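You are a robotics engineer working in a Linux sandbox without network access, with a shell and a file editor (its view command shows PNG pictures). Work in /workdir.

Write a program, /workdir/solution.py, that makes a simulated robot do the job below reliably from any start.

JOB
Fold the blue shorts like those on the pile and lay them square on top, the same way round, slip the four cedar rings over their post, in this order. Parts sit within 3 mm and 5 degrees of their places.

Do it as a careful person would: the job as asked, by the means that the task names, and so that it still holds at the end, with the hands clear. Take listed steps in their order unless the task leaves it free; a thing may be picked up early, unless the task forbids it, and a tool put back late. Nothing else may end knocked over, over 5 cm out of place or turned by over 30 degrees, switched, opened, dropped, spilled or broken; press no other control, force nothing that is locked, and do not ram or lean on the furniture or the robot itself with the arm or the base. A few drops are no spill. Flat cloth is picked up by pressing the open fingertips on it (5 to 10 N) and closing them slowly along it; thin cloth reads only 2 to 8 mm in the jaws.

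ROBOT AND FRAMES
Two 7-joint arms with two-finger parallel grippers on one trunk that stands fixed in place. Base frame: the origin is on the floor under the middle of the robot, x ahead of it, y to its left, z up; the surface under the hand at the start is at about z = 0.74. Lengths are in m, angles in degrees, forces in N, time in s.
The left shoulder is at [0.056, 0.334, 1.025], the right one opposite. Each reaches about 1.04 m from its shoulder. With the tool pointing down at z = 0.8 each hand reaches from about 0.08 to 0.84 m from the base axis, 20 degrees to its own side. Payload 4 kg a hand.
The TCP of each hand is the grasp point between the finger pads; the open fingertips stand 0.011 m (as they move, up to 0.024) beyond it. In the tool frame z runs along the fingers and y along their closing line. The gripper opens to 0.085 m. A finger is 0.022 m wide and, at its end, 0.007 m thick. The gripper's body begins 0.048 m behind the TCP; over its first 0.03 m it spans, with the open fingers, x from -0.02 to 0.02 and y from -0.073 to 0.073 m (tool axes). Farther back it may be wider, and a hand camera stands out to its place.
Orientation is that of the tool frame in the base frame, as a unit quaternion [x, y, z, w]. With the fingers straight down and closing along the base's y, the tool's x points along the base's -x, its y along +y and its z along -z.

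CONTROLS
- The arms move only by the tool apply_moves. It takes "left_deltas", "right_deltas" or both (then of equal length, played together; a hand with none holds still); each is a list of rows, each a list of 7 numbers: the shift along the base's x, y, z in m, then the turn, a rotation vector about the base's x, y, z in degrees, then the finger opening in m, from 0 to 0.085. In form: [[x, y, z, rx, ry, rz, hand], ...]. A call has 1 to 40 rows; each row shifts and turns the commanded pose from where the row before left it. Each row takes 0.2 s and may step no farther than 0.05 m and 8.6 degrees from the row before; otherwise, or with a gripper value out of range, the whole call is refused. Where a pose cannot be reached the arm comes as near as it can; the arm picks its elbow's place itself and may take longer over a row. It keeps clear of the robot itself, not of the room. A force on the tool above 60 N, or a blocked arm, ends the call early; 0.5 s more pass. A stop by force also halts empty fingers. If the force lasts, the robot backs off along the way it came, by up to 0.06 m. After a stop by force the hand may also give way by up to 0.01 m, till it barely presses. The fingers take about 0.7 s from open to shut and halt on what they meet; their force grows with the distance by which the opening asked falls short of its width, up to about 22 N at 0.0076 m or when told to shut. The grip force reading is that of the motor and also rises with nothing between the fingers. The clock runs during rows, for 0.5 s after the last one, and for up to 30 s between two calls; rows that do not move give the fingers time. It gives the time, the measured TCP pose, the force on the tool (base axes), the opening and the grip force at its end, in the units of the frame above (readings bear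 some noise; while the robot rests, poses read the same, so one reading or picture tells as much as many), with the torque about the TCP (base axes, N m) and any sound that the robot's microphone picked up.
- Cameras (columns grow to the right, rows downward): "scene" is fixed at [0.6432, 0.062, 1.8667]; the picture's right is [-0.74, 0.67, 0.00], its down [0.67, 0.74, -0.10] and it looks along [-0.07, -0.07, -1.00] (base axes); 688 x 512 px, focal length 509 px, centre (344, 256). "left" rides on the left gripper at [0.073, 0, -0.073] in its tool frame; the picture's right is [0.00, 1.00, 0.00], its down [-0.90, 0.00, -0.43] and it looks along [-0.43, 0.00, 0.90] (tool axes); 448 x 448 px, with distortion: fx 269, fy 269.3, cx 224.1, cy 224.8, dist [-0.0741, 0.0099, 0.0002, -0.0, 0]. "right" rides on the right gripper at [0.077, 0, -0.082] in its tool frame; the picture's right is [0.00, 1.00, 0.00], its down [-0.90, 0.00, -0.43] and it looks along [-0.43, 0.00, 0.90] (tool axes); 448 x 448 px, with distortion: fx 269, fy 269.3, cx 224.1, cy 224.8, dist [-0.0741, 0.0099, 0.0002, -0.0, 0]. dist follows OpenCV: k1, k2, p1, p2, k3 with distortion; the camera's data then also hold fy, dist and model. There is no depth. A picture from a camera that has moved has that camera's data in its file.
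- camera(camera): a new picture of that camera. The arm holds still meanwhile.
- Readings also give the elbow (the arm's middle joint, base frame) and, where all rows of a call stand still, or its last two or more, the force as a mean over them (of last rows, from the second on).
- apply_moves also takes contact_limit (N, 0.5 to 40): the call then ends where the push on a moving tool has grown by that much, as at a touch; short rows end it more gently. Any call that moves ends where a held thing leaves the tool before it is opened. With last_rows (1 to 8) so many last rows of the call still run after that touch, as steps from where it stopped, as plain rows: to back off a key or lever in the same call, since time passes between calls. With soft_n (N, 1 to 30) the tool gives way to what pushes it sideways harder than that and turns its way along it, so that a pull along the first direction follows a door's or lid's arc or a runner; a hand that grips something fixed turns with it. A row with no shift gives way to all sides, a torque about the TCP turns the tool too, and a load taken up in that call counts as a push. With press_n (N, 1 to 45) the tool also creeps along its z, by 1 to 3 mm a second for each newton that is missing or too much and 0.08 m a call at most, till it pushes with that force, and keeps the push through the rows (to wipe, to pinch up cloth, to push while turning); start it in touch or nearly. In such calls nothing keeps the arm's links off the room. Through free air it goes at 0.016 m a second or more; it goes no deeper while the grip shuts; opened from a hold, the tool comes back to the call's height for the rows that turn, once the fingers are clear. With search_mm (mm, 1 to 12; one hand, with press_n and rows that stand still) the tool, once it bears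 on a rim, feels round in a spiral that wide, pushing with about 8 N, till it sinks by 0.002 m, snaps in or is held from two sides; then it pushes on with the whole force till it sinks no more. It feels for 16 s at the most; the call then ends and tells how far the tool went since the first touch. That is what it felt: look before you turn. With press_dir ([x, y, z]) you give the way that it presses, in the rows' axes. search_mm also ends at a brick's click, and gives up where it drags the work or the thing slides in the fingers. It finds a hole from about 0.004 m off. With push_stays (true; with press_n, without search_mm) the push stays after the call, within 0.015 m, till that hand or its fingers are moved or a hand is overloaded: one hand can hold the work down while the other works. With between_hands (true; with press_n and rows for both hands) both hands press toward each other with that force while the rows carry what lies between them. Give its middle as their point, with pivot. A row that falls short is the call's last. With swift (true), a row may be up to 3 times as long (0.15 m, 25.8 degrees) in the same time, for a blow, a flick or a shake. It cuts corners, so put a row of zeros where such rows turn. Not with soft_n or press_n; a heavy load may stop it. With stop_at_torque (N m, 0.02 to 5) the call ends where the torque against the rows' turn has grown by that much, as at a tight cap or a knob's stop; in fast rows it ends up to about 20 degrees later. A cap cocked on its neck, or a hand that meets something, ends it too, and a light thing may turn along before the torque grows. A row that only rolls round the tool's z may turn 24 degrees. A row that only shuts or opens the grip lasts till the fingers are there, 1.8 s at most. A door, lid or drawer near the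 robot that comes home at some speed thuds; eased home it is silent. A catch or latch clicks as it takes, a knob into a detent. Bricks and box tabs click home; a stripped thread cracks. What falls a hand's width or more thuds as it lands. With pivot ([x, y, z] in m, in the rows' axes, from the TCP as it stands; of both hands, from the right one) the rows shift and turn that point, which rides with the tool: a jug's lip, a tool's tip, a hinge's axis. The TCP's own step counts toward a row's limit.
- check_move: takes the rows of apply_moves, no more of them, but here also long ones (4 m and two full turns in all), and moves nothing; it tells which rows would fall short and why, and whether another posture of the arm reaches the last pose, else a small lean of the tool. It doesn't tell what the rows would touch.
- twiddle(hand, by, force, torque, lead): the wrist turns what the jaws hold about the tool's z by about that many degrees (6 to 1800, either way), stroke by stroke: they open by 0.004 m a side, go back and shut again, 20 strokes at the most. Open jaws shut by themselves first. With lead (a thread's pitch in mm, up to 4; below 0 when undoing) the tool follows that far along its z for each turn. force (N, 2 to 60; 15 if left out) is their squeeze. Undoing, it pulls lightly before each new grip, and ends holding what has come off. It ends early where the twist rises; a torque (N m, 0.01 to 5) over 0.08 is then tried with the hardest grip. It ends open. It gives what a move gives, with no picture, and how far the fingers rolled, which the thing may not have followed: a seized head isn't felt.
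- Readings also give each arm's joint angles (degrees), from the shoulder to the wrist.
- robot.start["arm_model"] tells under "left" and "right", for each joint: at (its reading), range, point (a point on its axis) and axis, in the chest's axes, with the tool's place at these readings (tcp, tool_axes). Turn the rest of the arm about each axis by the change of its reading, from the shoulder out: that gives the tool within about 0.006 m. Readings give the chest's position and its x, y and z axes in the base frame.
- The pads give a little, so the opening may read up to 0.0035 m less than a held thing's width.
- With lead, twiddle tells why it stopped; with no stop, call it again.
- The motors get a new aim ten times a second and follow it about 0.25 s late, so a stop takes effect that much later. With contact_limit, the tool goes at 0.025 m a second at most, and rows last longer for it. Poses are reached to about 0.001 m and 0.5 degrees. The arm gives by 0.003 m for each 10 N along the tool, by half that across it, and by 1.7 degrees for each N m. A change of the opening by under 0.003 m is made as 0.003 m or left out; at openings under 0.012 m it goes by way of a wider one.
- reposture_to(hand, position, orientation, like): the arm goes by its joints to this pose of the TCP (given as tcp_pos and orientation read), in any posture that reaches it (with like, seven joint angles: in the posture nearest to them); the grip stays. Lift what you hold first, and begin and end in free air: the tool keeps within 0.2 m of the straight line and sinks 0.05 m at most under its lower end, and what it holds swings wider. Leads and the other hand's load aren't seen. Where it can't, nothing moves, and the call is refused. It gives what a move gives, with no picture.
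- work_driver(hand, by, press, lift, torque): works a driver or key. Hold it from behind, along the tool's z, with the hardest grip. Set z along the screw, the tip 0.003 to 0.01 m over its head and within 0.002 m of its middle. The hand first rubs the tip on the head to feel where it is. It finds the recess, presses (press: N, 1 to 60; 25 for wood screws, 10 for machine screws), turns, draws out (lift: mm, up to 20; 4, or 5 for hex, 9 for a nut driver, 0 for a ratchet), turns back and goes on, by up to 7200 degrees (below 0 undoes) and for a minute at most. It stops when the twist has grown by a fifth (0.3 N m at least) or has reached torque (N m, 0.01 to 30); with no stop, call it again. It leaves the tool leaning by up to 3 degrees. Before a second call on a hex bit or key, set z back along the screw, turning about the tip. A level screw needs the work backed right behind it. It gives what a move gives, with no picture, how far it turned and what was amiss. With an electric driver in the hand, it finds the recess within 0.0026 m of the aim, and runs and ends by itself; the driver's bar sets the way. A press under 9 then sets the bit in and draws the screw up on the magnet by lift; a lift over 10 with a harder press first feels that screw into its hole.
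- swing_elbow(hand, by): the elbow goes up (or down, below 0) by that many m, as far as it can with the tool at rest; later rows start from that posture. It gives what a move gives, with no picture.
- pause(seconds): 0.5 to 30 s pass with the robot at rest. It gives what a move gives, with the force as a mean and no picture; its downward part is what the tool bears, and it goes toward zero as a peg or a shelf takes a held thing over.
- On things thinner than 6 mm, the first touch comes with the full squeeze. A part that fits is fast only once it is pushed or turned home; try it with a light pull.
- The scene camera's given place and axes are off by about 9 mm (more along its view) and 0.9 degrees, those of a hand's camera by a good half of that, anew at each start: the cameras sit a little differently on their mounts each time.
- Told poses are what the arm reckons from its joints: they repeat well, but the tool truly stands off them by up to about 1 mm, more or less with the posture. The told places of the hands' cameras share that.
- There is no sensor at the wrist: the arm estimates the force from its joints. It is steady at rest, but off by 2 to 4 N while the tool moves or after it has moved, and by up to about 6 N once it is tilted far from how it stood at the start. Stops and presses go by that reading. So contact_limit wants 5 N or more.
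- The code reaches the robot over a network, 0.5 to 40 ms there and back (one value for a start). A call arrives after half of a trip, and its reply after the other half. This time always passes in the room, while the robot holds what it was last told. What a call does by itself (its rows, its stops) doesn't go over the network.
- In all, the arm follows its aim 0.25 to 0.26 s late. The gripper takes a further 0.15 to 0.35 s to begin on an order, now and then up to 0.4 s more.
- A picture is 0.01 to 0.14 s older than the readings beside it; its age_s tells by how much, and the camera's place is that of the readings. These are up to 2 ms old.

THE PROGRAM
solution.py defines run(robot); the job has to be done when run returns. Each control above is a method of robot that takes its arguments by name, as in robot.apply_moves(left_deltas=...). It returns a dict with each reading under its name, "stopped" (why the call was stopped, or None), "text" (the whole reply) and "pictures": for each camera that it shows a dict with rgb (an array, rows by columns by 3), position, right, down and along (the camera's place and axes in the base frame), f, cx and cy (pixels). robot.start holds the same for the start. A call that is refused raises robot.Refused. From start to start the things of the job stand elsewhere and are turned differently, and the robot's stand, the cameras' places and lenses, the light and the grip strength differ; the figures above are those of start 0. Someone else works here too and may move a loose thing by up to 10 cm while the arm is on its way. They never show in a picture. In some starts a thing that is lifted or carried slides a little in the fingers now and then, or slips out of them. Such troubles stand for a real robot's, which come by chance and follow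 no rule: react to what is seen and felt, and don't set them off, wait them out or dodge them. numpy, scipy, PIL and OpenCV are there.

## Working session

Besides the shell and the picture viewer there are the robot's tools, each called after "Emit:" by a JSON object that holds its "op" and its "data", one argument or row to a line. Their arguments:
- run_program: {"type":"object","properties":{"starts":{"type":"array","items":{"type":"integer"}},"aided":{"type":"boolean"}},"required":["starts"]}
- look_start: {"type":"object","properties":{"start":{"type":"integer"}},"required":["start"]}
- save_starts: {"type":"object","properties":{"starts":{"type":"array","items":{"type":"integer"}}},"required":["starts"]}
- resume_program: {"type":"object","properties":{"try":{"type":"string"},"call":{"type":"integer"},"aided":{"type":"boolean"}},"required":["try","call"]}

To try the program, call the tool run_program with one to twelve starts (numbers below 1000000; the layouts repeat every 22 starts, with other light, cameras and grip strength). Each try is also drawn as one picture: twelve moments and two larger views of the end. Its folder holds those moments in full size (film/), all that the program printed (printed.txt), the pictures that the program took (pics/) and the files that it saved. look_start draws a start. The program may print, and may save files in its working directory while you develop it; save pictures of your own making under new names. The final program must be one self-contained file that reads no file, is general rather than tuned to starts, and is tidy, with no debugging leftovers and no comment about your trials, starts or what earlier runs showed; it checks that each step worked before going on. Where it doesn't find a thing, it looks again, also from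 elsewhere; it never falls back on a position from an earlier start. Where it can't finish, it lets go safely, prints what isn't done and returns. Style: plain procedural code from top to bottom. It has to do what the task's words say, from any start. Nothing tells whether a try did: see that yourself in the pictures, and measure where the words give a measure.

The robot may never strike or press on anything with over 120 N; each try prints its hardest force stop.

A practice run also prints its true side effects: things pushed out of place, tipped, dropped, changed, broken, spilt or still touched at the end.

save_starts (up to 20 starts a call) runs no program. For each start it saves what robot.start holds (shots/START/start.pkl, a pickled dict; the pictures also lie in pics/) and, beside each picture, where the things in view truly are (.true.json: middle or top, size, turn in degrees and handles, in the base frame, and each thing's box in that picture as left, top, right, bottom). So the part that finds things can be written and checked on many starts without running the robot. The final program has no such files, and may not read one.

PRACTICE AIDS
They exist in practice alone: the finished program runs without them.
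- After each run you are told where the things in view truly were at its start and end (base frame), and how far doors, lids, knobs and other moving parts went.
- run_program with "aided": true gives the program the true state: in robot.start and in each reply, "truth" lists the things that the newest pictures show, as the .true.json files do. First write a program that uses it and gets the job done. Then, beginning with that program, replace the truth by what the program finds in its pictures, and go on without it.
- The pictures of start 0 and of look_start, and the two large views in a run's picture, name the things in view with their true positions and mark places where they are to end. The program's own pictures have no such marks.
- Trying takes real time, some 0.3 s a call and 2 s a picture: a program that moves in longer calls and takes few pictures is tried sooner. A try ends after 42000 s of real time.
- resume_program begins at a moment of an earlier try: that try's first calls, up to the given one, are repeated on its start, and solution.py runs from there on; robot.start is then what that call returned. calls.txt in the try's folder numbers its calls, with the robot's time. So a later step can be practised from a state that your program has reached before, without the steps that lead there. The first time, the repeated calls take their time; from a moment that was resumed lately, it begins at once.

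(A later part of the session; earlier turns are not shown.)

View /workdir/v/a.png

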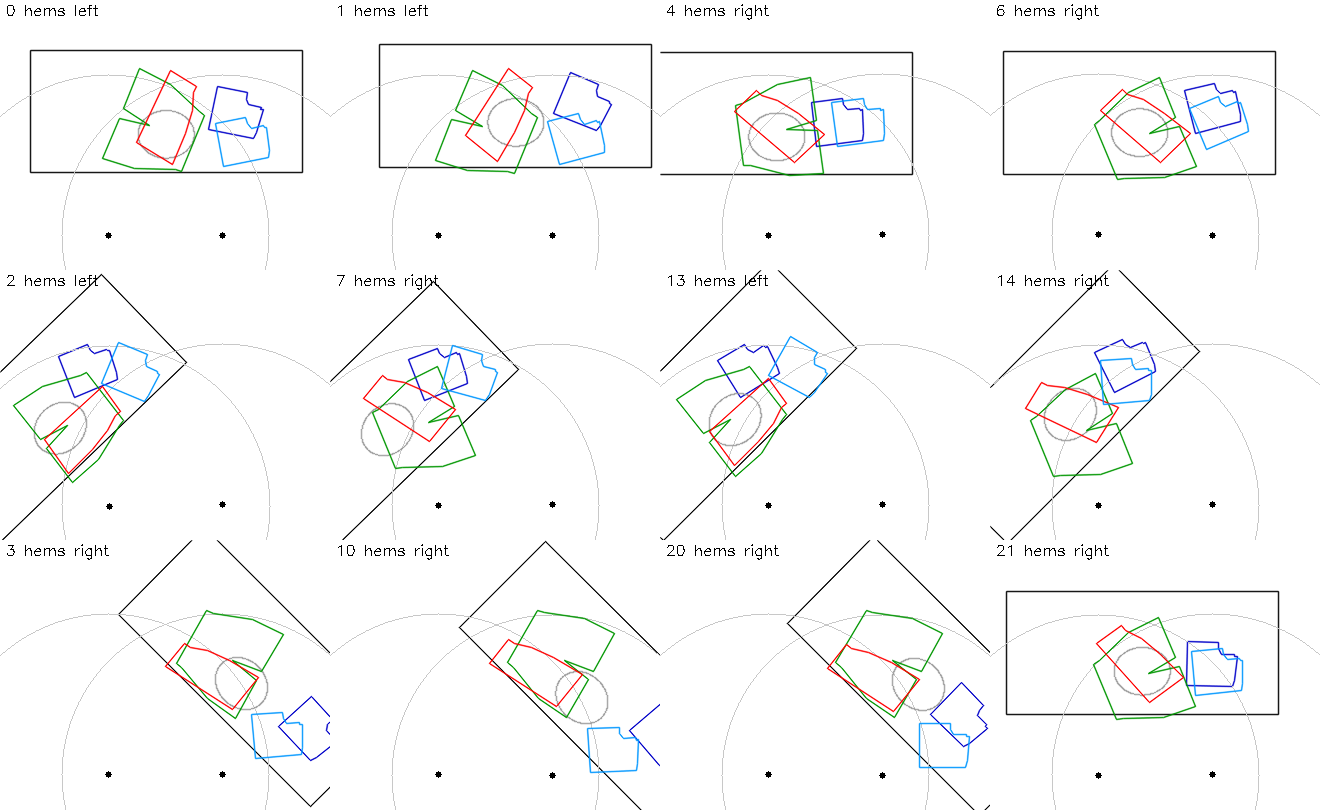

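```bash
cd /workdir && ls && wc -l src/*.py && cat src/m.py src/l.py
```

```text
all.sh
cache
cloth.py
dry.py
ed.py
fake.py
jit.py
lab.py
lay.py
log.txt
mk.sh
mont.py
mos.py
ops.py
pics
piles.pkl
plans.py
real.py
runs
seq.py
shots
show.py
side.py
sim.py
solution.py
src
src_018
src_020
start0
strips.py
t1.py
t2.py
t3.py
t4.py
t5.py
t6.py
t7.py
t8.py
tab.py
util.py
v
views.py
world.py
x1.py
x2.py
x3.py
x4.py
x5.py
x6.py
    45 src/a1.py
    56 src/base0.py
    68 src/base1.py
    22 src/base2.py
   202 src/c.py
    99 src/d.py
    13 src/e1.py
    38 src/e10.py
    23 src/e2.py
    15 src/e3.py
    20 src/e4.py
    27 src/e5.py
    31 src/e6.py
    33 src/e7.py
    43 src/e8.py
   131 src/e9.py
   428 src/f.py
   171 src/l.py
   258 src/m.py
   162 src/p.py
   211 src/r.py
   120 src/s.py
    14 src/v1.py
    20 src/z.py
  2250 total
"""Fold the shorts like those on the pile, lay them on top, then slip the cedar rings over their post."""
from itertools import zip_longest

import cv2
import numpy as np
from scipy.ndimage import gaussian_filter1d
from scipy.optimize import least_squares, minimize
from scipy.spatial.transform import Rotation

UP = np.array([0.0, 0.0, 1.0])
HANDS = ("left", "right")
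SIDE = {"left": 1, "right": -1}
UPPER_ARM, FOREARM, WRIST = 0.4208, 0.3143, 0.3095
OPEN, HOVER = 0.085, 0.16
TABLE, TABLE_LENGTH, TABLE_DEPTH = 0.74, 1.6, 0.72
RING_RADIUS, RING_THICKNESS, POST_RADIUS, POST_HEIGHT = 0.021, 0.015, 0.042, 0.085
WAIST, LENGTH, FOLDED_LENGTH, FOLDED_WIDTH, PILE_HEIGHT = 0.36, 0.465, 0.26, 0.294, 0.032
# Outlines as (ahead, to the right), from the left end of the cross fold: the shorts folded lengthwise, and the pile.
HALVED = np.array([(0.25, 0), (-0.215, 0.05), (-0.215, 0.293), (-0.02, 0.265), (0.12, 0.229), (0.21, 0.182), (0.25, 0.18)])
PILE = np.array([(0, 0), (0.26, 0), (0.258, 0.184), (0.221, 0.186), (0.19, 0.204), (0.191, 0.278),
                 (0.178, 0.28), (0.178, 0.294), (0.04, 0.282), (0, 0.272)])
PILE_MIDDLE, PILE_HALF = (0.127, 0.148), (0.139, 0.158)
CELL, STEPS = 0.002, 30
now = {}


# ---------------------------------------------------------------- geometry

def unit(v):
    return v / np.maximum(np.linalg.norm(v, axis=-1, keepdims=True), 1e-9)


def way(degrees):
    angle = np.radians(degrees)
    return np.stack([np.cos(angle), np.sin(angle), 0 * angle], -1)


def heading(v):
    return np.degrees(np.arctan2(v[..., 1], v[..., 0]))


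def wrap(degrees):
    return (degrees + 180) % 360 - 180


def at(p, z=0.0):
    return p * [1, 1, 0] + z * UP


def leftward(v):
    return np.cross(UP, v)


def dot(a, b):
    return (a * b).sum(-1)


def span(a, b):
    return np.linalg.norm(at(a - b), axis=-1)


def over(value, limit):
    return np.maximum(value - limit, 0)


def frame(z, x):
    z = unit(z)
    x = unit(x - z * (x @ z))
    return Rotation.from_matrix(np.stack([x, np.cross(z, x), z], 1))


def turn(axis, degrees):
    return Rotation.from_rotvec(unit(np.asarray(axis, float)) * np.radians(degrees))


def depth_in(points, origin, ahead, lengthwise, leftwise):
    """How deep points lie in a level rectangle, given by its ranges ahead of and to the left of an origin."""
    a, b = dot(points - origin, ahead), dot(points - origin, leftward(ahead))
    return over(np.min([a - lengthwise[0], lengthwise[1] - a, b - leftwise[0], leftwise[1] - b], 0), 0)


# ---------------------------------------------------------------- arms

def shoulder(hand):
    return now["shoulder"][hand]


def other(hand):
    return "right" if hand == "left" else "left"


def nearest(*points):
    return min(HANDS, key=lambda hand: max(span(p, shoulder(hand)) for p in points))


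def position(hand):
    return np.array(now["reading"][hand + "_tcp_pos"])


def orientation(hand):
    return Rotation.from_quat(now["reading"][hand + "_orientation"])


def gap(hand):
    return now["reading"][hand + "_finger_gap"]


def elbow_for(wrist):
    """The raised elbow for a wrist, both measured from the shoulder."""
    reach = np.clip(np.linalg.norm(wrist, axis=-1, keepdims=True), 0.2, UPPER_ARM + FOREARM - 0.001)
    along = unit(wrist)
    base = (UPPER_ARM ** 2 - FOREARM ** 2 + reach ** 2) / (2 * reach)
    return base * along + np.sqrt(UPPER_ARM ** 2 - base ** 2) * unit(UP - along * along[..., 2:])


def slack(hand, p, rotation):
    """How far (m) a pose of the tool is inside the arm's limits."""
    z = rotation.apply(UP)
    wrist = p - WRIST * z - shoulder(hand)
    reach = np.linalg.norm(wrist)
    bend = np.degrees(np.arccos(np.clip(unit(wrist - elbow_for(wrist)) @ z, -1, 1)))
    return min(UPPER_ARM + FOREARM - 0.012 - reach, reach - 0.27, (110 - bend) / 300)


def posture(hand, p, rotation):
    """Joint angles for a pose, with the elbow up."""
    wrist = p - WRIST * rotation.apply(UP) - shoulder(hand)
    upper, fore = unit(elbow_for(wrist)), unit(wrist - elbow_for(wrist))
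    bend = np.degrees(np.arccos(upper @ fore))
    upper_frame = frame(upper, fore)
    hand_frame = (upper_frame * turn([0, 1, 0], bend)).inv() * rotation * turn(UP, 180)
    angles = []
    for joint in (upper_frame, hand_frame):
        a, b, c = joint.as_euler("ZYZ", degrees=True)
        angles.append((wrap(a + 180), -b, wrap(c + 180)) if abs(c if joint is upper_frame else a) > 90 else (a, b, c))
    (a, b, c), (d, e, f) = angles
    return [float(q) for q in (-SIDE[hand] * a, b, SIDE[hand] * c, bend, SIDE[hand] * d, e, SIDE[hand] * f)]


def lean_needed(hand, p, rotation, axis, most=110):
    """The least turn of the tool about an axis with which the arm reaches p."""
    options = []
    for lean in sorted(range(-50, most + 1, 2), key=abs):
        options.append((slack(hand, p, turn(axis, lean) * rotation), lean))
        if options[-1][0] > 0:
            break
    return max(options)[1]


def reaching(hand, p, rotation):
    """The rotation, tipped away from the shoulder or toward it as far as the reach needs."""
    axis = np.cross(rotation.apply(UP), p - shoulder(hand))
    return turn(axis, lean_needed(hand, p, rotation, axis)) * rotation


def upright(yaw):
    """Fingers straight down, with the camera on the side of this heading."""
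    return frame(-UP, way(yaw))


def level(hand, p, closing, least=0):
    """Fingers that close level along a direction, the camera outward, leaning as far as the reach needs."""
    toward = leftward(closing) * (1 if leftward(closing) @ (p - shoulder(hand)) >= 0 else -1)
    axis, rotation = -leftward(toward), upright(heading(toward))
    return turn(axis, max(least, lean_needed(hand, p, rotation, axis, 64))) * rotation


def lean_of(rotation):
    return np.degrees(np.arccos(np.clip(-rotation.apply(UP)[2], -1, 1)))


def yaw_of(rotation):
    return heading((turn(np.cross(rotation.apply(UP), -UP), lean_of(rotation)) * rotation).apply([1, 0, 0]))


def outward(hand, p):
    return heading(p - shoulder(hand))


def tip_length(opening):
    """How far the fingertips stand beyond the TCP."""
    return 0.024 - 0.93 * (0.057 - np.sqrt(0.057 ** 2 - (opening / 2 - 0.005) ** 2))


def tip_offset(rotation, opening):
    """From the TCP to the lowest point of the fingertips, midway between them."""
    x, _, z = rotation.as_matrix().T
    return z * tip_length(opening) - x * 0.010 * np.clip(4 * x[2], -1, 1)


def hangs_below(rotation, opening):
    """How far the lowest of fingertips, knuckles and camera lies under the TCP."""
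    parts = [(0.011, opening / 2 + 0.007, tip_length(opening)), (0.02, 0.063 + 0.12 * opening, -0.048)]
    corners = [(sx * x, sy * y, z) for x, y, z in parts for sx in (1, -1) for sy in (1, -1)]
    return -rotation.apply(corners + [(0.11, 0.03, -0.065), (0.11, -0.03, -0.065)])[:, 2].min()


def move(ways, step=0.048, **options):
    """Play waypoints (position, rotation, opening, least rows) for one or both hands. None keeps a value."""
    last = {h: (position(h), orientation(h), now["opening"][h]) for h in ways}
    rows = {h: [] for h in ways}
    for points in zip_longest(*ways.values(), fillvalue=(None,)):
        count, steps = 1, {}
        for h, point in zip(ways, points):
            point = (*point, None, None, None)
            goal = [old if new is None else new for old, new in zip(last[h], point)]
            shift, roll = goal[0] - last[h][0], (goal[1] * last[h][1].inv()).as_rotvec(degrees=True)
            count = max(count, np.linalg.norm(shift) / step, np.linalg.norm(roll) / 8.4, point[3] or 1)
            steps[h], last[h] = (shift, roll, last[h][2], goal[2]), goal
        count = int(np.ceil(count))
        for h, (shift, roll, first, final) in steps.items():
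            for opening in np.linspace(first, final, count + 1)[1:]:
                rows[h].append([float(v) for v in (*shift / count, *roll / count, opening)])
    for first in range(0, len(rows[h]), 40):
        part = {h: rows[h][first:first + 40] for h in ways}
        now["reading"] = now["robot"].apply_moves(**{h + "_deltas": part[h] for h in ways}, **options)
        now["opening"].update({h: part[h][-1][6] for h in ways})
        if now["reading"]["stopped"]:
            return False
    return all(np.linalg.norm(position(h) - last[h][0]) < 0.025 for h in ways)


def go(hand, p=None, rotation=None, opening=None, rows=None, **options):
    return move({hand: [(p, rotation, opening, rows)]}, **options)


def rise(hand):
    """Take an empty hand straight up to where it can travel, and open it."""
    p = at(position(hand), max(position(hand)[2], TABLE + HOVER))
    if p[2] > position(hand)[2] + 0.025 or now["opening"][hand] < OPEN:
        go(hand, p, reaching(hand, p, orientation(hand)), OPEN)


def travel(hand, p, rotation):
    """Bring an empty hand through free air to a pose, in the usual posture."""
    robot = now["robot"]
    rise(hand)
    try:
        now["reading"] = robot.reposture_to(hand=hand, position=[float(v) for v in p],
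                                            orientation=[float(v) for v in rotation.as_quat()],
                                            like=posture(hand, p, rotation))
    except robot.Refused:
        go(hand, p, rotation)
    return np.linalg.norm(position(hand) - p) < 0.01


def rest(hand):
    p = shoulder(hand) + 0.40 * way(35 * SIDE[hand])
    if np.linalg.norm(position(hand) - p) > 0.01:
        travel(hand, p, upright(35 * SIDE[hand]))


def begin(robot):
    start = robot.start
    now.update(robot=robot, reading=start, opening={}, shoulder={}, mount={c: np.zeros(6) for c in start["pictures"]})
    for hand in HANDS:
        now["shoulder"][hand] = np.add(start["chest position"], start["arm_model"][hand]["point"][1])
        now["opening"][hand] = OPEN


# ---------------------------------------------------------------- planning two-handed moves

def strain(hand, p, closing=None):
    """How far points on the table are beyond the easy reach of fingers that close along a direction."""
    d = at(p - shoulder(hand))
    along = 0 if closing is None else dot(d, closing)
    across = np.sqrt(over(dot(d, d), along ** 2))
    return over(np.sqrt(along ** 2 + over(across, 0.26) ** 2 + 0.008), 0.70) + over(0.34, np.linalg.norm(d, axis=-1))


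def least_lean(hand, p, closing=None):
    """The fingers' direction at points where the tool closes level along a direction and leans as little as it can."""
    d = p - shoulder(hand)
    aside = 0 * d if closing is None else dot(d, closing)[..., None] * closing
    far = np.linalg.norm(d - aside, axis=-1, keepdims=True)
    short = (dot(d, d)[..., None] + WRIST ** 2 - 0.72 ** 2) / (2 * WRIST * far)
    lean = np.clip(np.arcsin(np.clip(d[..., 2:] / far, -1, 1)) + np.arcsin(np.clip(short, -1, 1)), 0, 1.6)
    return np.sin(lean) * unit(at(d - aside)) - np.cos(lean) * UP


def crowding(places, fingers=None):
    """How much too close the arms come with the hands at these places and their fingers in these directions."""
    limbs = []
    for hand in HANDS:
        tcp = places[hand] - shoulder(hand)
        wrist = tcp - WRIST * (fingers[hand] if fingers else least_lean(hand, places[hand]))
        elbow = elbow_for(wrist)
        points = [tcp + part * (wrist - tcp) for part in (0.12, 0.4, 0.7, 1)] + [(wrist + elbow) / 2, elbow, elbow / 2, 0 * elbow]
        limbs.append((shoulder(hand) + np.stack(points, -2)).astype(np.float32))
    radii = np.float32([0.075, 0.085] + [0.095] * 6)
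    apart = np.linalg.norm(limbs[0][..., :, None, :] - limbs[1][..., None, :, :], axis=-1) - radii - radii[:, None]
    return over(0, apart.min((-1, -2))) + over(places["right"][..., 1], places["left"][..., 1])


def taking_cost(a, b):
    """The cost of taking the cloth at point a with the left hand and at b with the right one."""
    cost = 6 * crowding({"left": at(a, TABLE + 0.06), "right": at(b, TABLE + 0.06)})
    return cost + sum(8 * strain(hand, p) + 0.4 * over(span(p, shoulder(hand)), 0.84) for hand, p in zip(HANDS, (a, b)))


def plan_lay(lead, width, length, breadth, then):
    """The best way to lay down cloth that hangs from both hands, with lead on the left as they go forward.

    Returns the cost, the point between the hands at the end, and the direction of travel. The cloth trails by length
    and reaches out by breadth to each side; then(point) prices what is to be done with it next.
    """
    depth, along, angle = np.meshgrid(np.arange(0.03, 0.6, 0.02), np.arange(-0.46, 0.6, 0.02), np.arange(0, 360, 7.5))
    place, forward = on_table(depth.ravel(), along.ravel()), way(angle.ravel())
    sides = {lead: width / 2, other(lead): -width / 2}

    def point(back, side, height=0.0):
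        return place - back * forward + side * leftward(forward) + height * UP

    cost = 0
    for hand, side in sides.items():
        start, end = point(length, side), point(0, side)
        far, depth = span(start, shoulder(hand)), dot(start - now["table"][0], now["table"][1])
        cost += 8 * (strain(hand, end) + off_table(end, -0.07) + over(depth, 0.61) + over(0.36, far))
        cost += 5 * over(far, 1.0) + 0.5 * over(span(point(length + 0.08, side), shoulder(hand)), 1.0)
        cost += 0.1 * over(span(end, shoulder(hand)), 0.7) + 0.5 * (off_table(end, 0.05) + on_pile(end, 0.06))
    for back in np.linspace(0, length, 4):
        for side, weight in ((-1, 0.3), (-0.65, 2), (0, 3), (0.65, 2), (1, 0.3)):
            p = point(back, side * (width / 2 + (breadth - width / 2) * min(0.3 + 1.3 * back / length, 1)))
            cost += weight * off_table(p, 0.02) + 0.03 * off_table(p, 0.08) + (0.4 if side else 5) * on_pile(p, 0.06)
    for thing in now["things"]:
        cost += 3 * depth_in(thing["place"], place, forward, (-length - 0.1, 0.12), (-breadth - 0.07, breadth + 0.07))
    keep = np.argsort(cost)[:9000]
    place, forward, cost = place[keep], forward[keep], cost[keep]
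    cost += then(point)
    for part in (0, 0.5, 1):
        cost += 1.5 * crowding({hand: point(part * length, side, part * length + 0.03) for hand, side in sides.items()})
    return cost.min(), place[cost.argmin()], forward[cost.argmin()]


def crossing_cost(left, right):
    """The cost of taking the halved shorts at both ends of their cross fold."""
    across = unit(right - left)
    places = {"left": at(left + 0.03 * across, TABLE + 0.03), "right": at(right - 0.04 * across, TABLE + 0.03)}
    fingers = {hand: unit(least_lean(hand, places[hand], across) + 0.15 * SIDE[hand] * across) for hand in HANDS}
    cost = 4 * crowding(places, fingers)
    for hand, p in places.items():
        roll, far = abs(wrap(heading(across) + 90 - outward(hand, p))), span(p, shoulder(hand))
        cost += 8 * strain(hand, p - 0.05 * SIDE[hand] * across, across) + 0.4 * over(far, 0.72)
        cost += 0.002 * over(roll, 70) + 0.03 * over(roll, 130) + 4 * over(far, 0.72) * (roll > 95)
    return cost


def plan_halving(lead):
    """Lay the shorts hanging from their middle line, hems in the lead hand, where they can be taken and put on the pile."""
    def then(point):
        rim = [point(*p) for p in ((0, -0.245), (0.18, -0.225), (0.24, 0.02), (0.245, 0.255), (0, 0.23), (0, 0))]
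        return crossing_cost(point(0, 0.005), point(0.24, 0.03)) + sum(3 * (off_table(p, 0.02) + on_pile(p, 0.05)) for p in rim)

    return plan_lay(lead, 0.42, 0.25, 0.24, then)


def halving_cost(lead, middle, hems):
    """The cost of taking the flat shorts by the hems with the lead hand, and by the waist's middle with the other."""
    down = unit(hems - middle)
    places = {lead: at(hems, TABLE + 0.03), other(lead): at(middle + 0.03 * down, TABLE + 0.03)}
    closings = {lead: leftward(down), other(lead): down}
    cost = 4 * crowding(places, {hand: least_lean(hand, places[hand], closings[hand]) for hand in HANDS})
    return cost + sum(8 * strain(h, places[h], closings[h]) + 0.4 * over(span(places[h], shoulder(h)), 0.72) for h in HANDS)


def plan_spreading(lead, line=None):
    """Lay the shorts hanging from their waist where they can be halved next. The hands' line now has this heading."""
    def then(point):
        cost = np.minimum(*(halving_cost(hand, point(-0.02, 0), point(0.42, 0)) + now["halving"][hand][0] for hand in HANDS))
        cost += 6 * (off_table(point(0, 0), 0.06) + off_table(point(0.45, 0), 0.09) + on_pile(point(0.45, 0), 0.1))
        return cost + (0 if line is None else 0.0006 * abs(wrap(heading(SIDE[lead] * (point(0, 1) - point(0, 0))) - line)))

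    return plan_lay(lead, 0.30, 0.44, 0.29, then)


def plan_opening(lead, width):
    """Lay the shorts hanging from any two corners so that their far end can be taken and spread next."""
    cost, _, onward = now["spreading"][other(lead)]

    def then(point):
        pairs = [(point(0.38, 0.06), point(0.22, -0.2)), (point(0.22, 0.2), point(0.38, -0.06))]
        reach = sum(taking_cost(*pair[::SIDE[lead]]) for pair in pairs)
        return cost + 0.3 * reach + 0.001 * abs(wrap(heading(point(1, 0) - point(0, 0)) - heading(onward)))

    return plan_lay(lead, width, 0.42, max(0.23, width / 2 + 0.05), then)


def plan_folding():
    """Plan where the shorts are halved and spread, for each hand as the lead. Returns the least cost."""
    now["halving"] = {hand: plan_halving(hand) for hand in HANDS}
    now["spreading"] = {hand: plan_spreading(hand) for hand in HANDS}
    return min(plan[0] for plan in now["spreading"].values())


def part_way(pose, goal, part):
    """The pile's pose when it has gone this part of the way to a goal."""
    ahead = way(heading(pose[1]) + part * wrap(heading(goal[1]) - heading(pose[1])))
    middle = (1 - part) * placed(PILE_MIDDLE, *pose) + part * placed(PILE_MIDDLE, *goal)
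    return middle - placed(PILE_MIDDLE, 0, ahead), ahead


def stacking_cost(pose):
    """The cost of laying the shorts on the pile with both hands, if the pile lay so."""
    cost = 0
    for hand, right in zip(HANDS, (0.06, 0.22)):
        start, end = placed((0.32, right), *pose), placed((0.015, right), *pose)
        cost += 8 * (strain(hand, end) + over(0.42, span(end, shoulder(hand))) + over(dot(start - now["table"][0], now["table"][1]), 0.61))
        cost += 8 * over(span(start, shoulder(hand)), 1.0) + 0.004 * over(abs(wrap(heading(pose[1]) - outward(hand, end))), 90)
    return cost


def choose_berth():
    """The pose for the pile in which both hands reach over it and there is room to fold the shorts beside it."""
    start, things, shifts = now["pile"], now["things"], np.arange(-0.5, 0.5, 0.02)
    depth, along, roll = (values.ravel() for values in np.meshgrid(shifts, shifts, np.arange(-60, 61, 7.5)))
    middle, ahead = placed(PILE_MIDDLE, *start) + on_table(depth, along) - on_table(0, 0), way(heading(start[1]) + roll)
    goal, far = (middle - placed(PILE_MIDDLE, 0, ahead), ahead), np.hypot(depth, along)
    cost = stacking_cost(goal) + 0.1 * (far > 0.01) + 0.6 * far + 0.002 * abs(roll) + 0.02 * over(abs(roll), 200 * far)
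    cost += 8 * np.minimum(*(over(span(middle, shoulder(hand)), 0.88) for hand in HANDS))
    cost += sum(8 * off_table(placed(corner, *goal), 0.015) for corner in PILE[[0, 1, 7, 9]])
    cost += 8 * np.max([on_pile(now["shorts"][::15, None], 0.035, part_way(start, goal, part)) for part in (0.5, 1)], (0, 1))
    options = []
    for lane in shifts[1::2]:
        k = np.argmin(cost + (abs(along - lane) > 0.001) * 9)
        if cost[k] < cost.min() + 0.5:
            now.update(pile=(goal[0][k], goal[1][k]), things=[])
            options.append((cost[k] + plan_folding(), now["pile"]))
    now.update(pile=start, things=things)
    return min(options, key=lambda option: option[0])[1]
```

```bash
cd /workdir && cat src/f.py src/z.py
```

```text
# ---------------------------------------------------------------- handling the cloth

WAIST_BITE, FOLD_BITE, FOLD_TILT, HANG_TILT, END_TILT, ARCH = 0.035, 0.04, 12, 10, 50, 0.45


def fingertip(hand):
    return position(hand) + orientation(hand).apply([0, 0, 0.02])


def holding(hand, tip, rotation):
    """The pose that has the shut fingertips at tip, tipped as far as the reach needs and clear of table and pile."""
    rotation = reaching(hand, tip - rotation.apply([0, 0, 0.02]), rotation)
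    rotation = reaching(hand, tip - rotation.apply([0, 0, 0.02]), rotation)
    p = tip - rotation.apply([0, 0, 0.02])
    ground = TABLE + 0.003 + PILE_HEIGHT * (on_pile(p, 0.04) > 0)
    return at(p, max(p[2], ground + hangs_below(rotation, 0.035))), rotation


def grip_level(hand, point, inward, tilt):
    """The level rotation for a grip at a point, leaning enough to reach it once tilted toward inward."""
    return level(hand, at(point, TABLE + 0.07) - WRIST * np.sin(np.radians(tilt)) * inward, inward)


def grip_way(hand, point, inward, opening, bite=0.0, tilt=0):
    """Waypoints that press the open fingertips on the cloth, and waypoints that close them.

    Without a bite both fingers close on the point. With one, the point is on the cloth's edge: the inner finger stays
    that far inside while the outer one sweeps along the table and gathers all layers.
    """
    tipping = turn(leftward(inward), -tilt)
    farthest = max((point + inward * (bite and bite - part * opening) for part in (0, 0.5)), key=lambda p: span(p, shoulder(hand)))
    rotation = tipping * grip_level(hand, farthest, inward, tilt)

    def tcp(width):
        sweep = inward * (bite - width - 0.004) + tipping.apply(inward) * (width / 2 + 0.004) - 0.0015 * UP
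        return at(point, TABLE + 0.001) + (sweep if bite else 0) - tip_offset(rotation, width)

    down = [(tcp(opening) + height * UP, rotation, opening, rows) for height, rows in ((0.05, 1), (0.008, 2), (0, 1))]
    widths = np.linspace(opening, 0.014, 4)[1:] if bite else [0.045] * int(opening > 0.055)
    return down, [(tcp(width), rotation, width) for width in widths] + [(tcp(0.014 if bite else 0.035), rotation, 0.0)]


def pinch_way(hand, point, closing, opening):
    """A pinch that closes along the given direction if the arm can manage that, else as near to it as it can."""
    easiest = wrap(2 * (outward(hand, point) + 90 - heading(closing))) / 2
    for part in np.linspace(0, 1, 10):
        inward = way(heading(closing) + part * easiest)
        if lean_of(level(hand, at(point, TABLE + 0.05), inward)) < 56 and strain(hand, point, inward) < 0.015:
            break
    return grip_way(hand, point, inward, opening)


def manageable(ways):
    """Whether the arms reach these grips and keep clear of each other."""
    poses = {hand: ways[hand][0][0][:2] for hand in ways}
    return all(slack(hand, *poses[hand]) > -0.006 for hand in ways) and (len(ways) == 1 or crowding(
        {hand: poses[hand][0] for hand in HANDS}, {hand: poses[hand][1].apply(UP) for hand in HANDS}) < 0.015)


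def hover(hand, p, rotation):
    above = at(p, TABLE + HOVER - 0.03)
    return travel(hand, above, reaching(hand, above, rotation))


def holds(hand):
    return now["opening"][hand] == 0 and 0.0012 < gap(hand) < 0.032


def let_go(aways):
    """Open, and draw each hand off the cloth along its direction."""
    ways = {}
    for hand, away in aways.items():
        p, rotation = position(hand), orientation(hand)
        off, clear = p + 0.04 * away + 0.018 * UP, at(p + 0.05 * away, max(p[2] + 0.018, TABLE + HOVER))
        off, clear = (q - over(np.linalg.norm(q - shoulder(hand)), 1.015) * way(outward(hand, q)) for q in (off, clear))
        ways[hand] = [(None, None, min(gap(hand) + 0.028, OPEN)), (off, reaching(hand, off, rotation)),
                      (clear, reaching(hand, clear, rotation), OPEN)]
    if not move(ways):
        for hand in aways:
            rise(hand)


def grip(ways):
    """Take the cloth with each hand along its waypoints. If any hand misses, all let go."""
    for hand in sorted(HANDS, key=lambda hand: hand == now["looked"], reverse=True):
        hover(hand, *ways[hand][0][0][:2]) if hand in ways else rest(hand)
    move({hand: ways[hand][0] for hand in ways})
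    if all(np.linalg.norm(position(hand) - ways[hand][0][-1][0]) < 0.02 for hand in ways):
        move({hand: ways[hand][1] for hand in ways})
    if all(holds(hand) for hand in ways):
        return True
    let_go({hand: np.zeros(3) for hand in ways})
    return False


def carry(ways):
    """Play waypoints with cloth in hand. After a stop, go on with the rest, so that the cloth still comes down gently."""
    while not move(ways) and any(holds(hand) for hand in ways):
        reached = np.argmin(sum(np.linalg.norm(np.array([p[0] for p in ways[hand]]) - position(hand), axis=1) for hand in ways))
        ways = {hand: points[reached + 1:] for hand, points in ways.items()}
        if not all(ways.values()):
            break
    return all(holds(hand) for hand in ways)


def within_reach(tips):
    """Places for the fingertips, shifted together until the arms can hold cloth there."""
    front, ahead = now["table"]
    for hand in list(tips) * 6:
        arm = tips[hand] - shoulder(hand)
        pull = (over(0.36, span(arm, 0)) - over(np.linalg.norm(arm), 1.03)) * unit(at(arm)) - over((tips[hand] - front) @ ahead, 0.63) * ahead
        tips = {h: tip + pull for h, tip in tips.items()}
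    return tips


def tauten(height, most):
    """Lift the cloth, draw the hands apart until it pulls, and tell how far apart they should stay."""
    middle, line = (fingertip("left") + fingertip("right")) / 2, at(fingertip("left") - fingertip("right"))

    def apart(width):
        tips = within_reach({hand: at(middle + SIDE[hand] * width / 2 * unit(line), TABLE + height) for hand in HANDS})
        return {hand: [holding(hand, tips[hand], orientation(hand))] for hand in HANDS}

    width = span(line, 0) - 0.006
    if carry(apart(width)) and most > width:
        move(apart(most), step=np.clip((most - width) / 25, 0.003, 0.005), contact_limit=7)
    return np.linalg.norm(fingertip("left") - fingertip("right")) - 0.003


def lay(lead, plan, width, lengths):
    """Lift the cloth with both hands till it hangs free, then lower it on a slope so that it comes to lie flat behind them."""
    _, place, forward = plan
    middle, line = (fingertip("left") + fingertip("right")) / 2, fingertip("left") - fingertip("right")
    first, last = (wrap(heading(v) - 90) + 90 for v in (line, SIDE[lead] * leftward(forward)))

    def tips(centre, angle, hang):
        heights = {hand: TABLE + 0.01 + hang * (lengths[hand] + 0.02) for hand in HANDS}
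        half = np.sqrt(width ** 2 - (heights["left"] - heights["right"]) ** 2) / 2
        return within_reach({hand: at(centre + SIDE[hand] * half * way(angle), heights[hand]) for hand in HANDS})

    run = (place - sum(tips(place - (max(lengths.values()) + 0.08) * forward, last, 1).values()) / 2) @ forward
    stages = [(middle + part * (place - run * forward - middle), first + part * (last - first), hang)
              for part, hang in ((0.1, 0.85), (0.3, 1), (0.55, 1), (0.8, 1), (1, 1))]
    stages += [(place - part * run * forward, last, hang) for part, hang in ((0.8, 0.83), (0.55, 0.56), (0.28, 0.28), (0, 0))]

    def waypoints(hand, lean):
        yaw = outward(hand, position(hand)) + wrap(yaw_of(orientation(hand)) - outward(hand, position(hand)))
        for stage in stages:
            tip = tips(*stage)[hand]
            out = outward(hand, tip)
            yield holding(hand, tip, turn(way(out - 90), lean) * upright(out + np.clip(yaw + stage[1] - first - out, -140, 140)))

    def tightness(ways):
        places = {hand: np.array([p for p, _ in ways[hand]]) for hand in HANDS}
        return over(crowding(places, {hand: np.array([r.apply(UP) for _, r in ways[hand]]) for hand in HANDS}), 0.01).sum()

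    held = carry(min(({hand: list(waypoints(hand, lean)) for hand, lean in zip(HANDS, leans)}
                      for leans in ((0, 0), (35, 0), (0, 35), (60, 0), (0, 60))), key=tightness))
    now["released"] = [fingertip(hand) for hand in HANDS]
    let_go({hand: unit(0.6 * forward + SIDE[hand] * way(last)) for hand in HANDS})
    now["shorts"] = np.array([place - 0.5 * max(lengths.values()) * forward])
    return held


def fetch(a, b):
    """Drag the shorts by one of two points to where the hands can take both."""
    spots = on_table(np.arange(0.04, 0.5, 0.02)[:, None], np.arange(-0.4, 0.5, 0.02)).reshape(-1, 3)
    blocked = on_pile(spots, 0.08) + sum(over(0.15, span(spots, thing["place"])) for thing in now["things"])
    options = []
    for point, second in ((a, b), (b, a)):
        follows = spots + unit(at(second - spots)) * np.minimum(span(second, spots), span(a, b))[:, None]
        cost = np.minimum(taking_cost(spots, follows), taking_cost(follows, spots)) + 10 * blocked
        cost += 0.1 * abs(span(spots, point) - 0.15) + over(span(a, b), span(second, spots))
        for hand in HANDS:
            total = cost + 10 * (strain(hand, point) + strain(hand, spots))
            options.append((total.min(), hand, point, spots[total.argmin()]))
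    _, hand, point, goal = min(options, key=lambda option: option[0])
    if grip({hand: pinch_way(hand, point, unit(at(goal - point)), 0.045)}):
        rotation = upright(yaw_of(orientation(hand)))
        carry({hand: [holding(hand, at(p, TABLE + z), rotation) for p, z in ((point, 0.04), (goal, 0.04), (goal, 0.012))]})
        let_go({hand: unit(at(goal - point))})


def corner_pairs(view, waist, inset):
    """Pairs of points to hang the shorts from, the best first: far apart, sewn, along one side, and not the last pair again."""
    found = [(point + inset * inward, 0.07 * sewn + now["dice"].normal(0, 0.012 * min(now["tries"], 4)))
             for point, inward, sewn in find_corners(view, waist)]
    cells, pairs = view["points"][view["mask"] > 0][::10], []
    for a, first in found:
        for b, second in found:
            left = (dot(cells - a, leftward(b - a)) > 0).mean()
            worth = min(span(a, b), 0.42) + first + second - 2 * view["area"] * min(left, 1 - left)
            worth -= 0.2 * all(min(span(a, p), span(b, p)) < 0.07 for p in now["released"])
            if span(a, b) > 0.19:
                pairs.append((worth, a, b))
    return sorted(pairs, key=lambda pair: -pair[0])


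def open_out(view, waist, inset):
    """Hang the shorts from two of their corners and lay them down again.

    Pinched well inside the outline, only the uppermost layer comes along, so that a fold falls open.
    """
    pairs = corner_pairs(view, waist, inset)
    now["tries"] += 1
    if not pairs:
        return take_up(view["middle"])
    for _, a, b in sorted(pairs, key=lambda pair: 0.3 * taking_cost(*pair[1:]) - pair[0])[:4]:
        ways = {hand: pinch_way(hand, p, way(outward(hand, p) + 90), 0.05) for hand, p in zip(HANDS, (a, b))}
        if manageable(ways):
            if grip(ways):
                width = tauten(0.28, 0.5)
                plans = {lead: plan_opening(lead, width) for lead in HANDS}
                lead = min(HANDS, key=lambda hand: plans[hand][0])
                lay(lead, plans[lead], width, dict.fromkeys(HANDS, 0.44))
            return
    fetch(*pairs[0][1:])


def spread(waist):
    """Hang the shorts from both ends of the waistband and lay them flat."""
    ends = [(end["point"] - 0.023 * end["along"], end["along"]) for end in waist["ends"]]
    options = []
    for a, b in (ends, ends[::-1]):
        ways = {hand: pinch_way(hand, *end, 0.04) for hand, end in zip(HANDS, (a, b))}
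        for lead in HANDS if manageable(ways) else []:
            plan = plan_spreading(lead, heading(a[0] - b[0]))
            options.append((taking_cost(a[0], b[0]) + plan[0], lead, plan, ways))
    if not options:
        return fetch(ends[0][0], ends[1][0])
    _, lead, plan, ways = min(options, key=lambda option: option[0])
    if grip(ways):
        lay(lead, plan, tauten(0.25, WAIST - 0.03), dict.fromkeys(HANDS, 0.44))


def halving_grips(middle, legs):
    """The hand for the waist's middle, both hands' ways to their grips, and where the fingers meet the two hems. Or None."""
    down = unit(at((legs[0] + legs[1]) / 2 - middle))
    tips = [corner - 0.022 * down + side * 0.02 * leftward(down) for corner, side in zip(legs, (1, -1))]
    across = unit(at(tips[1] - tips[0]))
    across = across if span(*tips) > 0.04 and abs(across @ down) < 0.45 else -leftward(down)
    opening, hems = np.clip(span(*tips), 0.06, OPEN), (tips[0] + tips[1]) / 2
    for lead in sorted(HANDS, key=lambda hand: halving_cost(hand, middle, hems) + now["halving"][hand][0]):
        ways = {lead: grip_way(lead, middle, down, WAIST_BITE + 0.02, WAIST_BITE, 3),
                other(lead): grip_way(other(lead), hems, across, opening)}
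        if manageable(ways):
            return lead, ways, tips
    return None


def slide(hand, start, end):
    """Press the shut fingertips on the cloth and push it along the table."""
    (press, _), (slid, _) = (pinch_way(hand, p, way(outward(hand, p) + 90), 0.0) for p in (start, end))
    rest(other(hand))
    hover(hand, *press[0][:2])
    go(hand, opening=0.0)
    move({hand: press + [(*slid[-1][:3], 3), slid[0]]})


def halve(lead, ways, tips):
    """Fold the flat shorts lengthwise: hang them from their middle line and lay them down sideways.

    Returns the way from waist to hems of the folded shorts, or None.
    """
    if span(*tips) > OPEN + 0.004:
        for tip, second in (tips, tips[::-1]):
            slide(other(lead), tip, (tip + second) / 2 + 0.035 * unit(tip - second))
    if grip(ways) and lay(lead, now["halving"][lead], tauten(0.15, LENGTH - 0.02), {lead: 0.19, other(lead): 0.25}):
        return -leftward(now["halving"][lead][2])
    return None


def extent(view, origin, ahead):
    """How far the cloth reaches along a direction and to the right of it, each as (least, most)."""
    offsets = view["edge"] - origin
    return np.array([np.percentile(offsets @ axis, (1, 99)) for axis in (ahead, -leftward(ahead))])


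def fold_across(view, origin, ahead):
    """Turn the waist half over onto the legs, till it reaches past the hems as on the pile."""
    waist = leave(view, origin + 0.1 * ahead - 0.09 * leftward(ahead), -ahead)
    hem = leave(view, origin + 0.3 * ahead - 0.16 * leftward(ahead), ahead)
    aside = np.clip(FOLDED_WIDTH + 0.006 - np.ptp(extent(view, origin, ahead)[1]), -0.015, 0.02)
    run = ((hem - waist) @ ahead + 0.07 - 2 * WAIST_BITE) * ahead + aside * leftward(ahead)
    start = at(waist + WAIST_BITE * ahead, TABLE + 0.012)
    hand = min(HANDS, key=lambda hand: flip_cost(hand, waist, start + run))
    if not grip({hand: grip_way(hand, waist, ahead, WAIST_BITE + 0.02, WAIST_BITE, 6)}):
        return False
    rotation = grip_level(hand, waist, ahead, 6)
    parts = np.array([0.05, 0.2, 0.35, 0.5, 0.65, 0.8, 0.93, 1])
    heights = ARCH * span(run, 0) * (1 - abs(2 * parts - 1) ** 1.3) ** (1 / 1.3)
    carry({hand: [holding(hand, start + part * run + height * UP, turn(leftward(ahead), 46 * part - 6) * rotation)
                  for part, height in zip(parts, heights)]})
    let_go({hand: ahead})
    now["shorts"] = np.array([start + 0.75 * run])
    return True


def stack(view, origin, inward):
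    """Take the folded shorts by the middle of their cross fold and lay them on the pile from its far edge to its near one."""
    corner, ahead = now["pile"]
    lengthwise, across = extent(view, origin, inward)
    fold = leave(view, origin + 0.1 * inward - across.mean() * leftward(inward), -inward)
    hand = min(HANDS, key=lambda hand: stack_cost(hand, fold, inward))
    if not grip({hand: grip_way(hand, fold, inward, FOLD_BITE + 0.02, FOLD_BITE, FOLD_TILT)}):
        return False
    rotation = grip_level(hand, fold, inward, FOLD_TILT)
    depth = FOLD_BITE + FOLDED_LENGTH / 2 + (fold - origin) @ inward - lengthwise.mean()
    goal = corner + depth * ahead - FOLDED_WIDTH / 2 * leftward(ahead) + (PILE_HEIGHT + 0.014) * UP
    roll = wrap(yaw_of(rotation) + heading(ahead) - heading(inward) - outward(hand, goal))
    roll += wrap(outward(hand, goal) - outward(hand, fold)) - wrap(yaw_of(rotation) - outward(hand, fold))
    hang = FOLDED_LENGTH - FOLD_BITE + 0.015
    lifted, above = at(fold + 0.13 * inward, goal[2] + hang), goal + 0.12 * ahead + hang * UP
    stages = [(at(fold + 0.06 * inward, TABLE + 0.1), 0, FOLD_TILT), (lifted, 0, HANG_TILT)]
    stages += [(lifted + part * (above - lifted), part, HANG_TILT) for part in (0.33, 0.67, 1)]
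    stages += [(goal + (hang + 0.02) * ahead + hang * UP, 1, HANG_TILT)]
    stages += [(goal + part * (hang + 0.02) * ahead + height * hang * UP, 1, END_TILT + part * (HANG_TILT - END_TILT))
               for part, height in ((0.8, 0.8), (0.55, 0.5), (0.3, 0.24), (0.12, 0.07), (0, 0))]
    points = []
    for tip, part, tilt in stages:
        turned, along = turn(UP, part * roll) * rotation, turn(UP, part * roll).apply(inward)
        if part == 1:
            tilt += lean_needed(hand, tip, turn(leftward(along), -tilt) * turned, -leftward(along), int(95 - tilt))
        points.append(holding(hand, within_reach({hand: tip})[hand], turn(leftward(along), -tilt) * turned))
    if carry({hand: points[:2]}) and carry({hand: points[2:6]}):
        carry({hand: points[6:]})
    let_go({hand: -ahead})
    return True


def take_up(point):
    """Pinch the uppermost layer at a point, lift the shorts by it and draw them out over the free part of the table."""
    hand = nearest(point)
    down, _ = pinch_way(hand, point, way(outward(hand, point) + 90), 0.05)
    p, rotation = down[-1][:2]
    rest(other(hand))
    hover(hand, p, rotation)
    go(hand, p + 0.075 * UP, rotation, 0.05)
    go(hand, p + PILE_HEIGHT * (on_pile(point, 0) > 0) * UP, contact_limit=7)
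    go(hand, position(hand) - 0.001 * UP, opening=0.0)
    if not holds(hand):
        return let_go({hand: np.zeros(3)})
    _, place, forward = now["spreading"][min(HANDS, key=lambda lead: now["spreading"][lead][0])]
    tips = [at(point, TABLE + 0.55)] + [at(place - back * forward, TABLE + z) for back, z in ((0.42, 0.55), (0.24, 0.25), (0, 0.01))]
    carry({hand: [holding(hand, within_reach({hand: tip})[hand], upright(outward(hand, tip))) for tip in tips]})
    let_go({hand: forward})
    now["shorts"] = np.array([place - 0.25 * forward])


def find_shorts(height, thickness):
    """Look at the shorts where they should be, or else search the table."""
    view = look(now["shorts"].mean(0), height, thickness)
    if view is None:
        places = [p for p in find_blue(scan()) if on_pile(p, 0) == 0]
        view = look(places[0]) if places else None
    if view:
        now["shorts"] = view["edge"]
    return view


def find_pile():
    """Look again where the pile lies."""
    view = look(placed(PILE, *now["pile"]).mean(0), 0.42, PILE_HEIGHT - 0.004, pile=True)
    origin, ahead, misfit = fit_shape(view, PILE, [heading(now["pile"][1])]) if view else (None, None, 1)
    if misfit < 0.02:
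        now["pile"] = origin, ahead


def flatten_and_halve(inset):
    """Work the shorts flat and fold them lengthwise. Returns the way from their waist to their hems, or None."""
    area = 0
    while now["steps"] < STEPS:
        small = len(now["shorts"]) > 1 and np.ptp(now["shorts"], axis=0).max() < 0.36
        view = find_shorts(0.33 if small else 0.48, 0.012 if small else 0.005)
        now["steps"] += 1
        if view is None:
            take_up(placed(PILE, *now["pile"]).mean(0))
            continue
        waist = find_waist(view)
        whole = waist and waist["whole"]
        legs = whole and waist["seam"] and view["area"] > 0.165 and find_legs(view, *waist["seam"])
        grips = legs and halving_grips(waist["seam"][0], legs)
        if grips:
            ahead = halve(*grips)
            if ahead is not None:
                return ahead
        elif whole:
            spread(waist)
        else:
            stuck = view["area"] < min(1.08 * area, 0.13) and now["tries"] % 2
            open_out(view, waist, 0.05 if stuck else inset)
        area, inset = view["area"], 0.024
    return None


def check_and_do(step, ahead, shape, thickness, tolerance):
    """If the shorts have this outline, take the next step, again after a missed grip. Returns their direction, or None."""
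    for attempt in range(3):
        view = None if ahead is None else find_shorts(0.44, thickness)
        if view is None:
            break
        origin, ahead, misfit = fit_shape(view, shape, [heading(ahead)])
        if misfit > tolerance:
            break
        if step(view, origin, ahead):
            return ahead
    return None


def fold_shorts():
    """Work the shorts from a heap to the pile. Each step is judged by the next look, and a bad one is undone."""
    now.update(steps=0, tries=0, released=[UP], dice=np.random.default_rng(0))
    now["halving"] = {hand: plan_halving(hand) for hand in HANDS}
    now["spreading"] = {hand: plan_spreading(hand) for hand in HANDS}
    while now["steps"] < STEPS:
        ahead = flatten_and_halve(0.05 if now["steps"] else 0.024)
        ahead = check_and_do(fold_across, ahead, HALVED, 0.008, 0.055)
        if ahead is not None:
            find_pile()
        if check_and_do(stack, ahead, FOLDED, 0.014, 0.07) is not None and lies_neatly():
            return True
    return False


def lies_neatly():
    return True


# ---------------------------------------------------------------- the job

def run(robot):
    begin(robot)
    if not survey():
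        print("Not done: the shorts, the pile, the post or the rings were not found; nothing was moved.")
    else:
        make_room()
        if not fold_shorts():
            print("Not done: the shorts do not lie folded on the pile.")
        if not return_post():
            print("Not done: the post is not back in its place.")
        if not thread_rings():
            print("Not done: not all four rings are on the post.")
    for hand in HANDS:
        rise(hand)
    for hand in HANDS:
        rest(hand)
```

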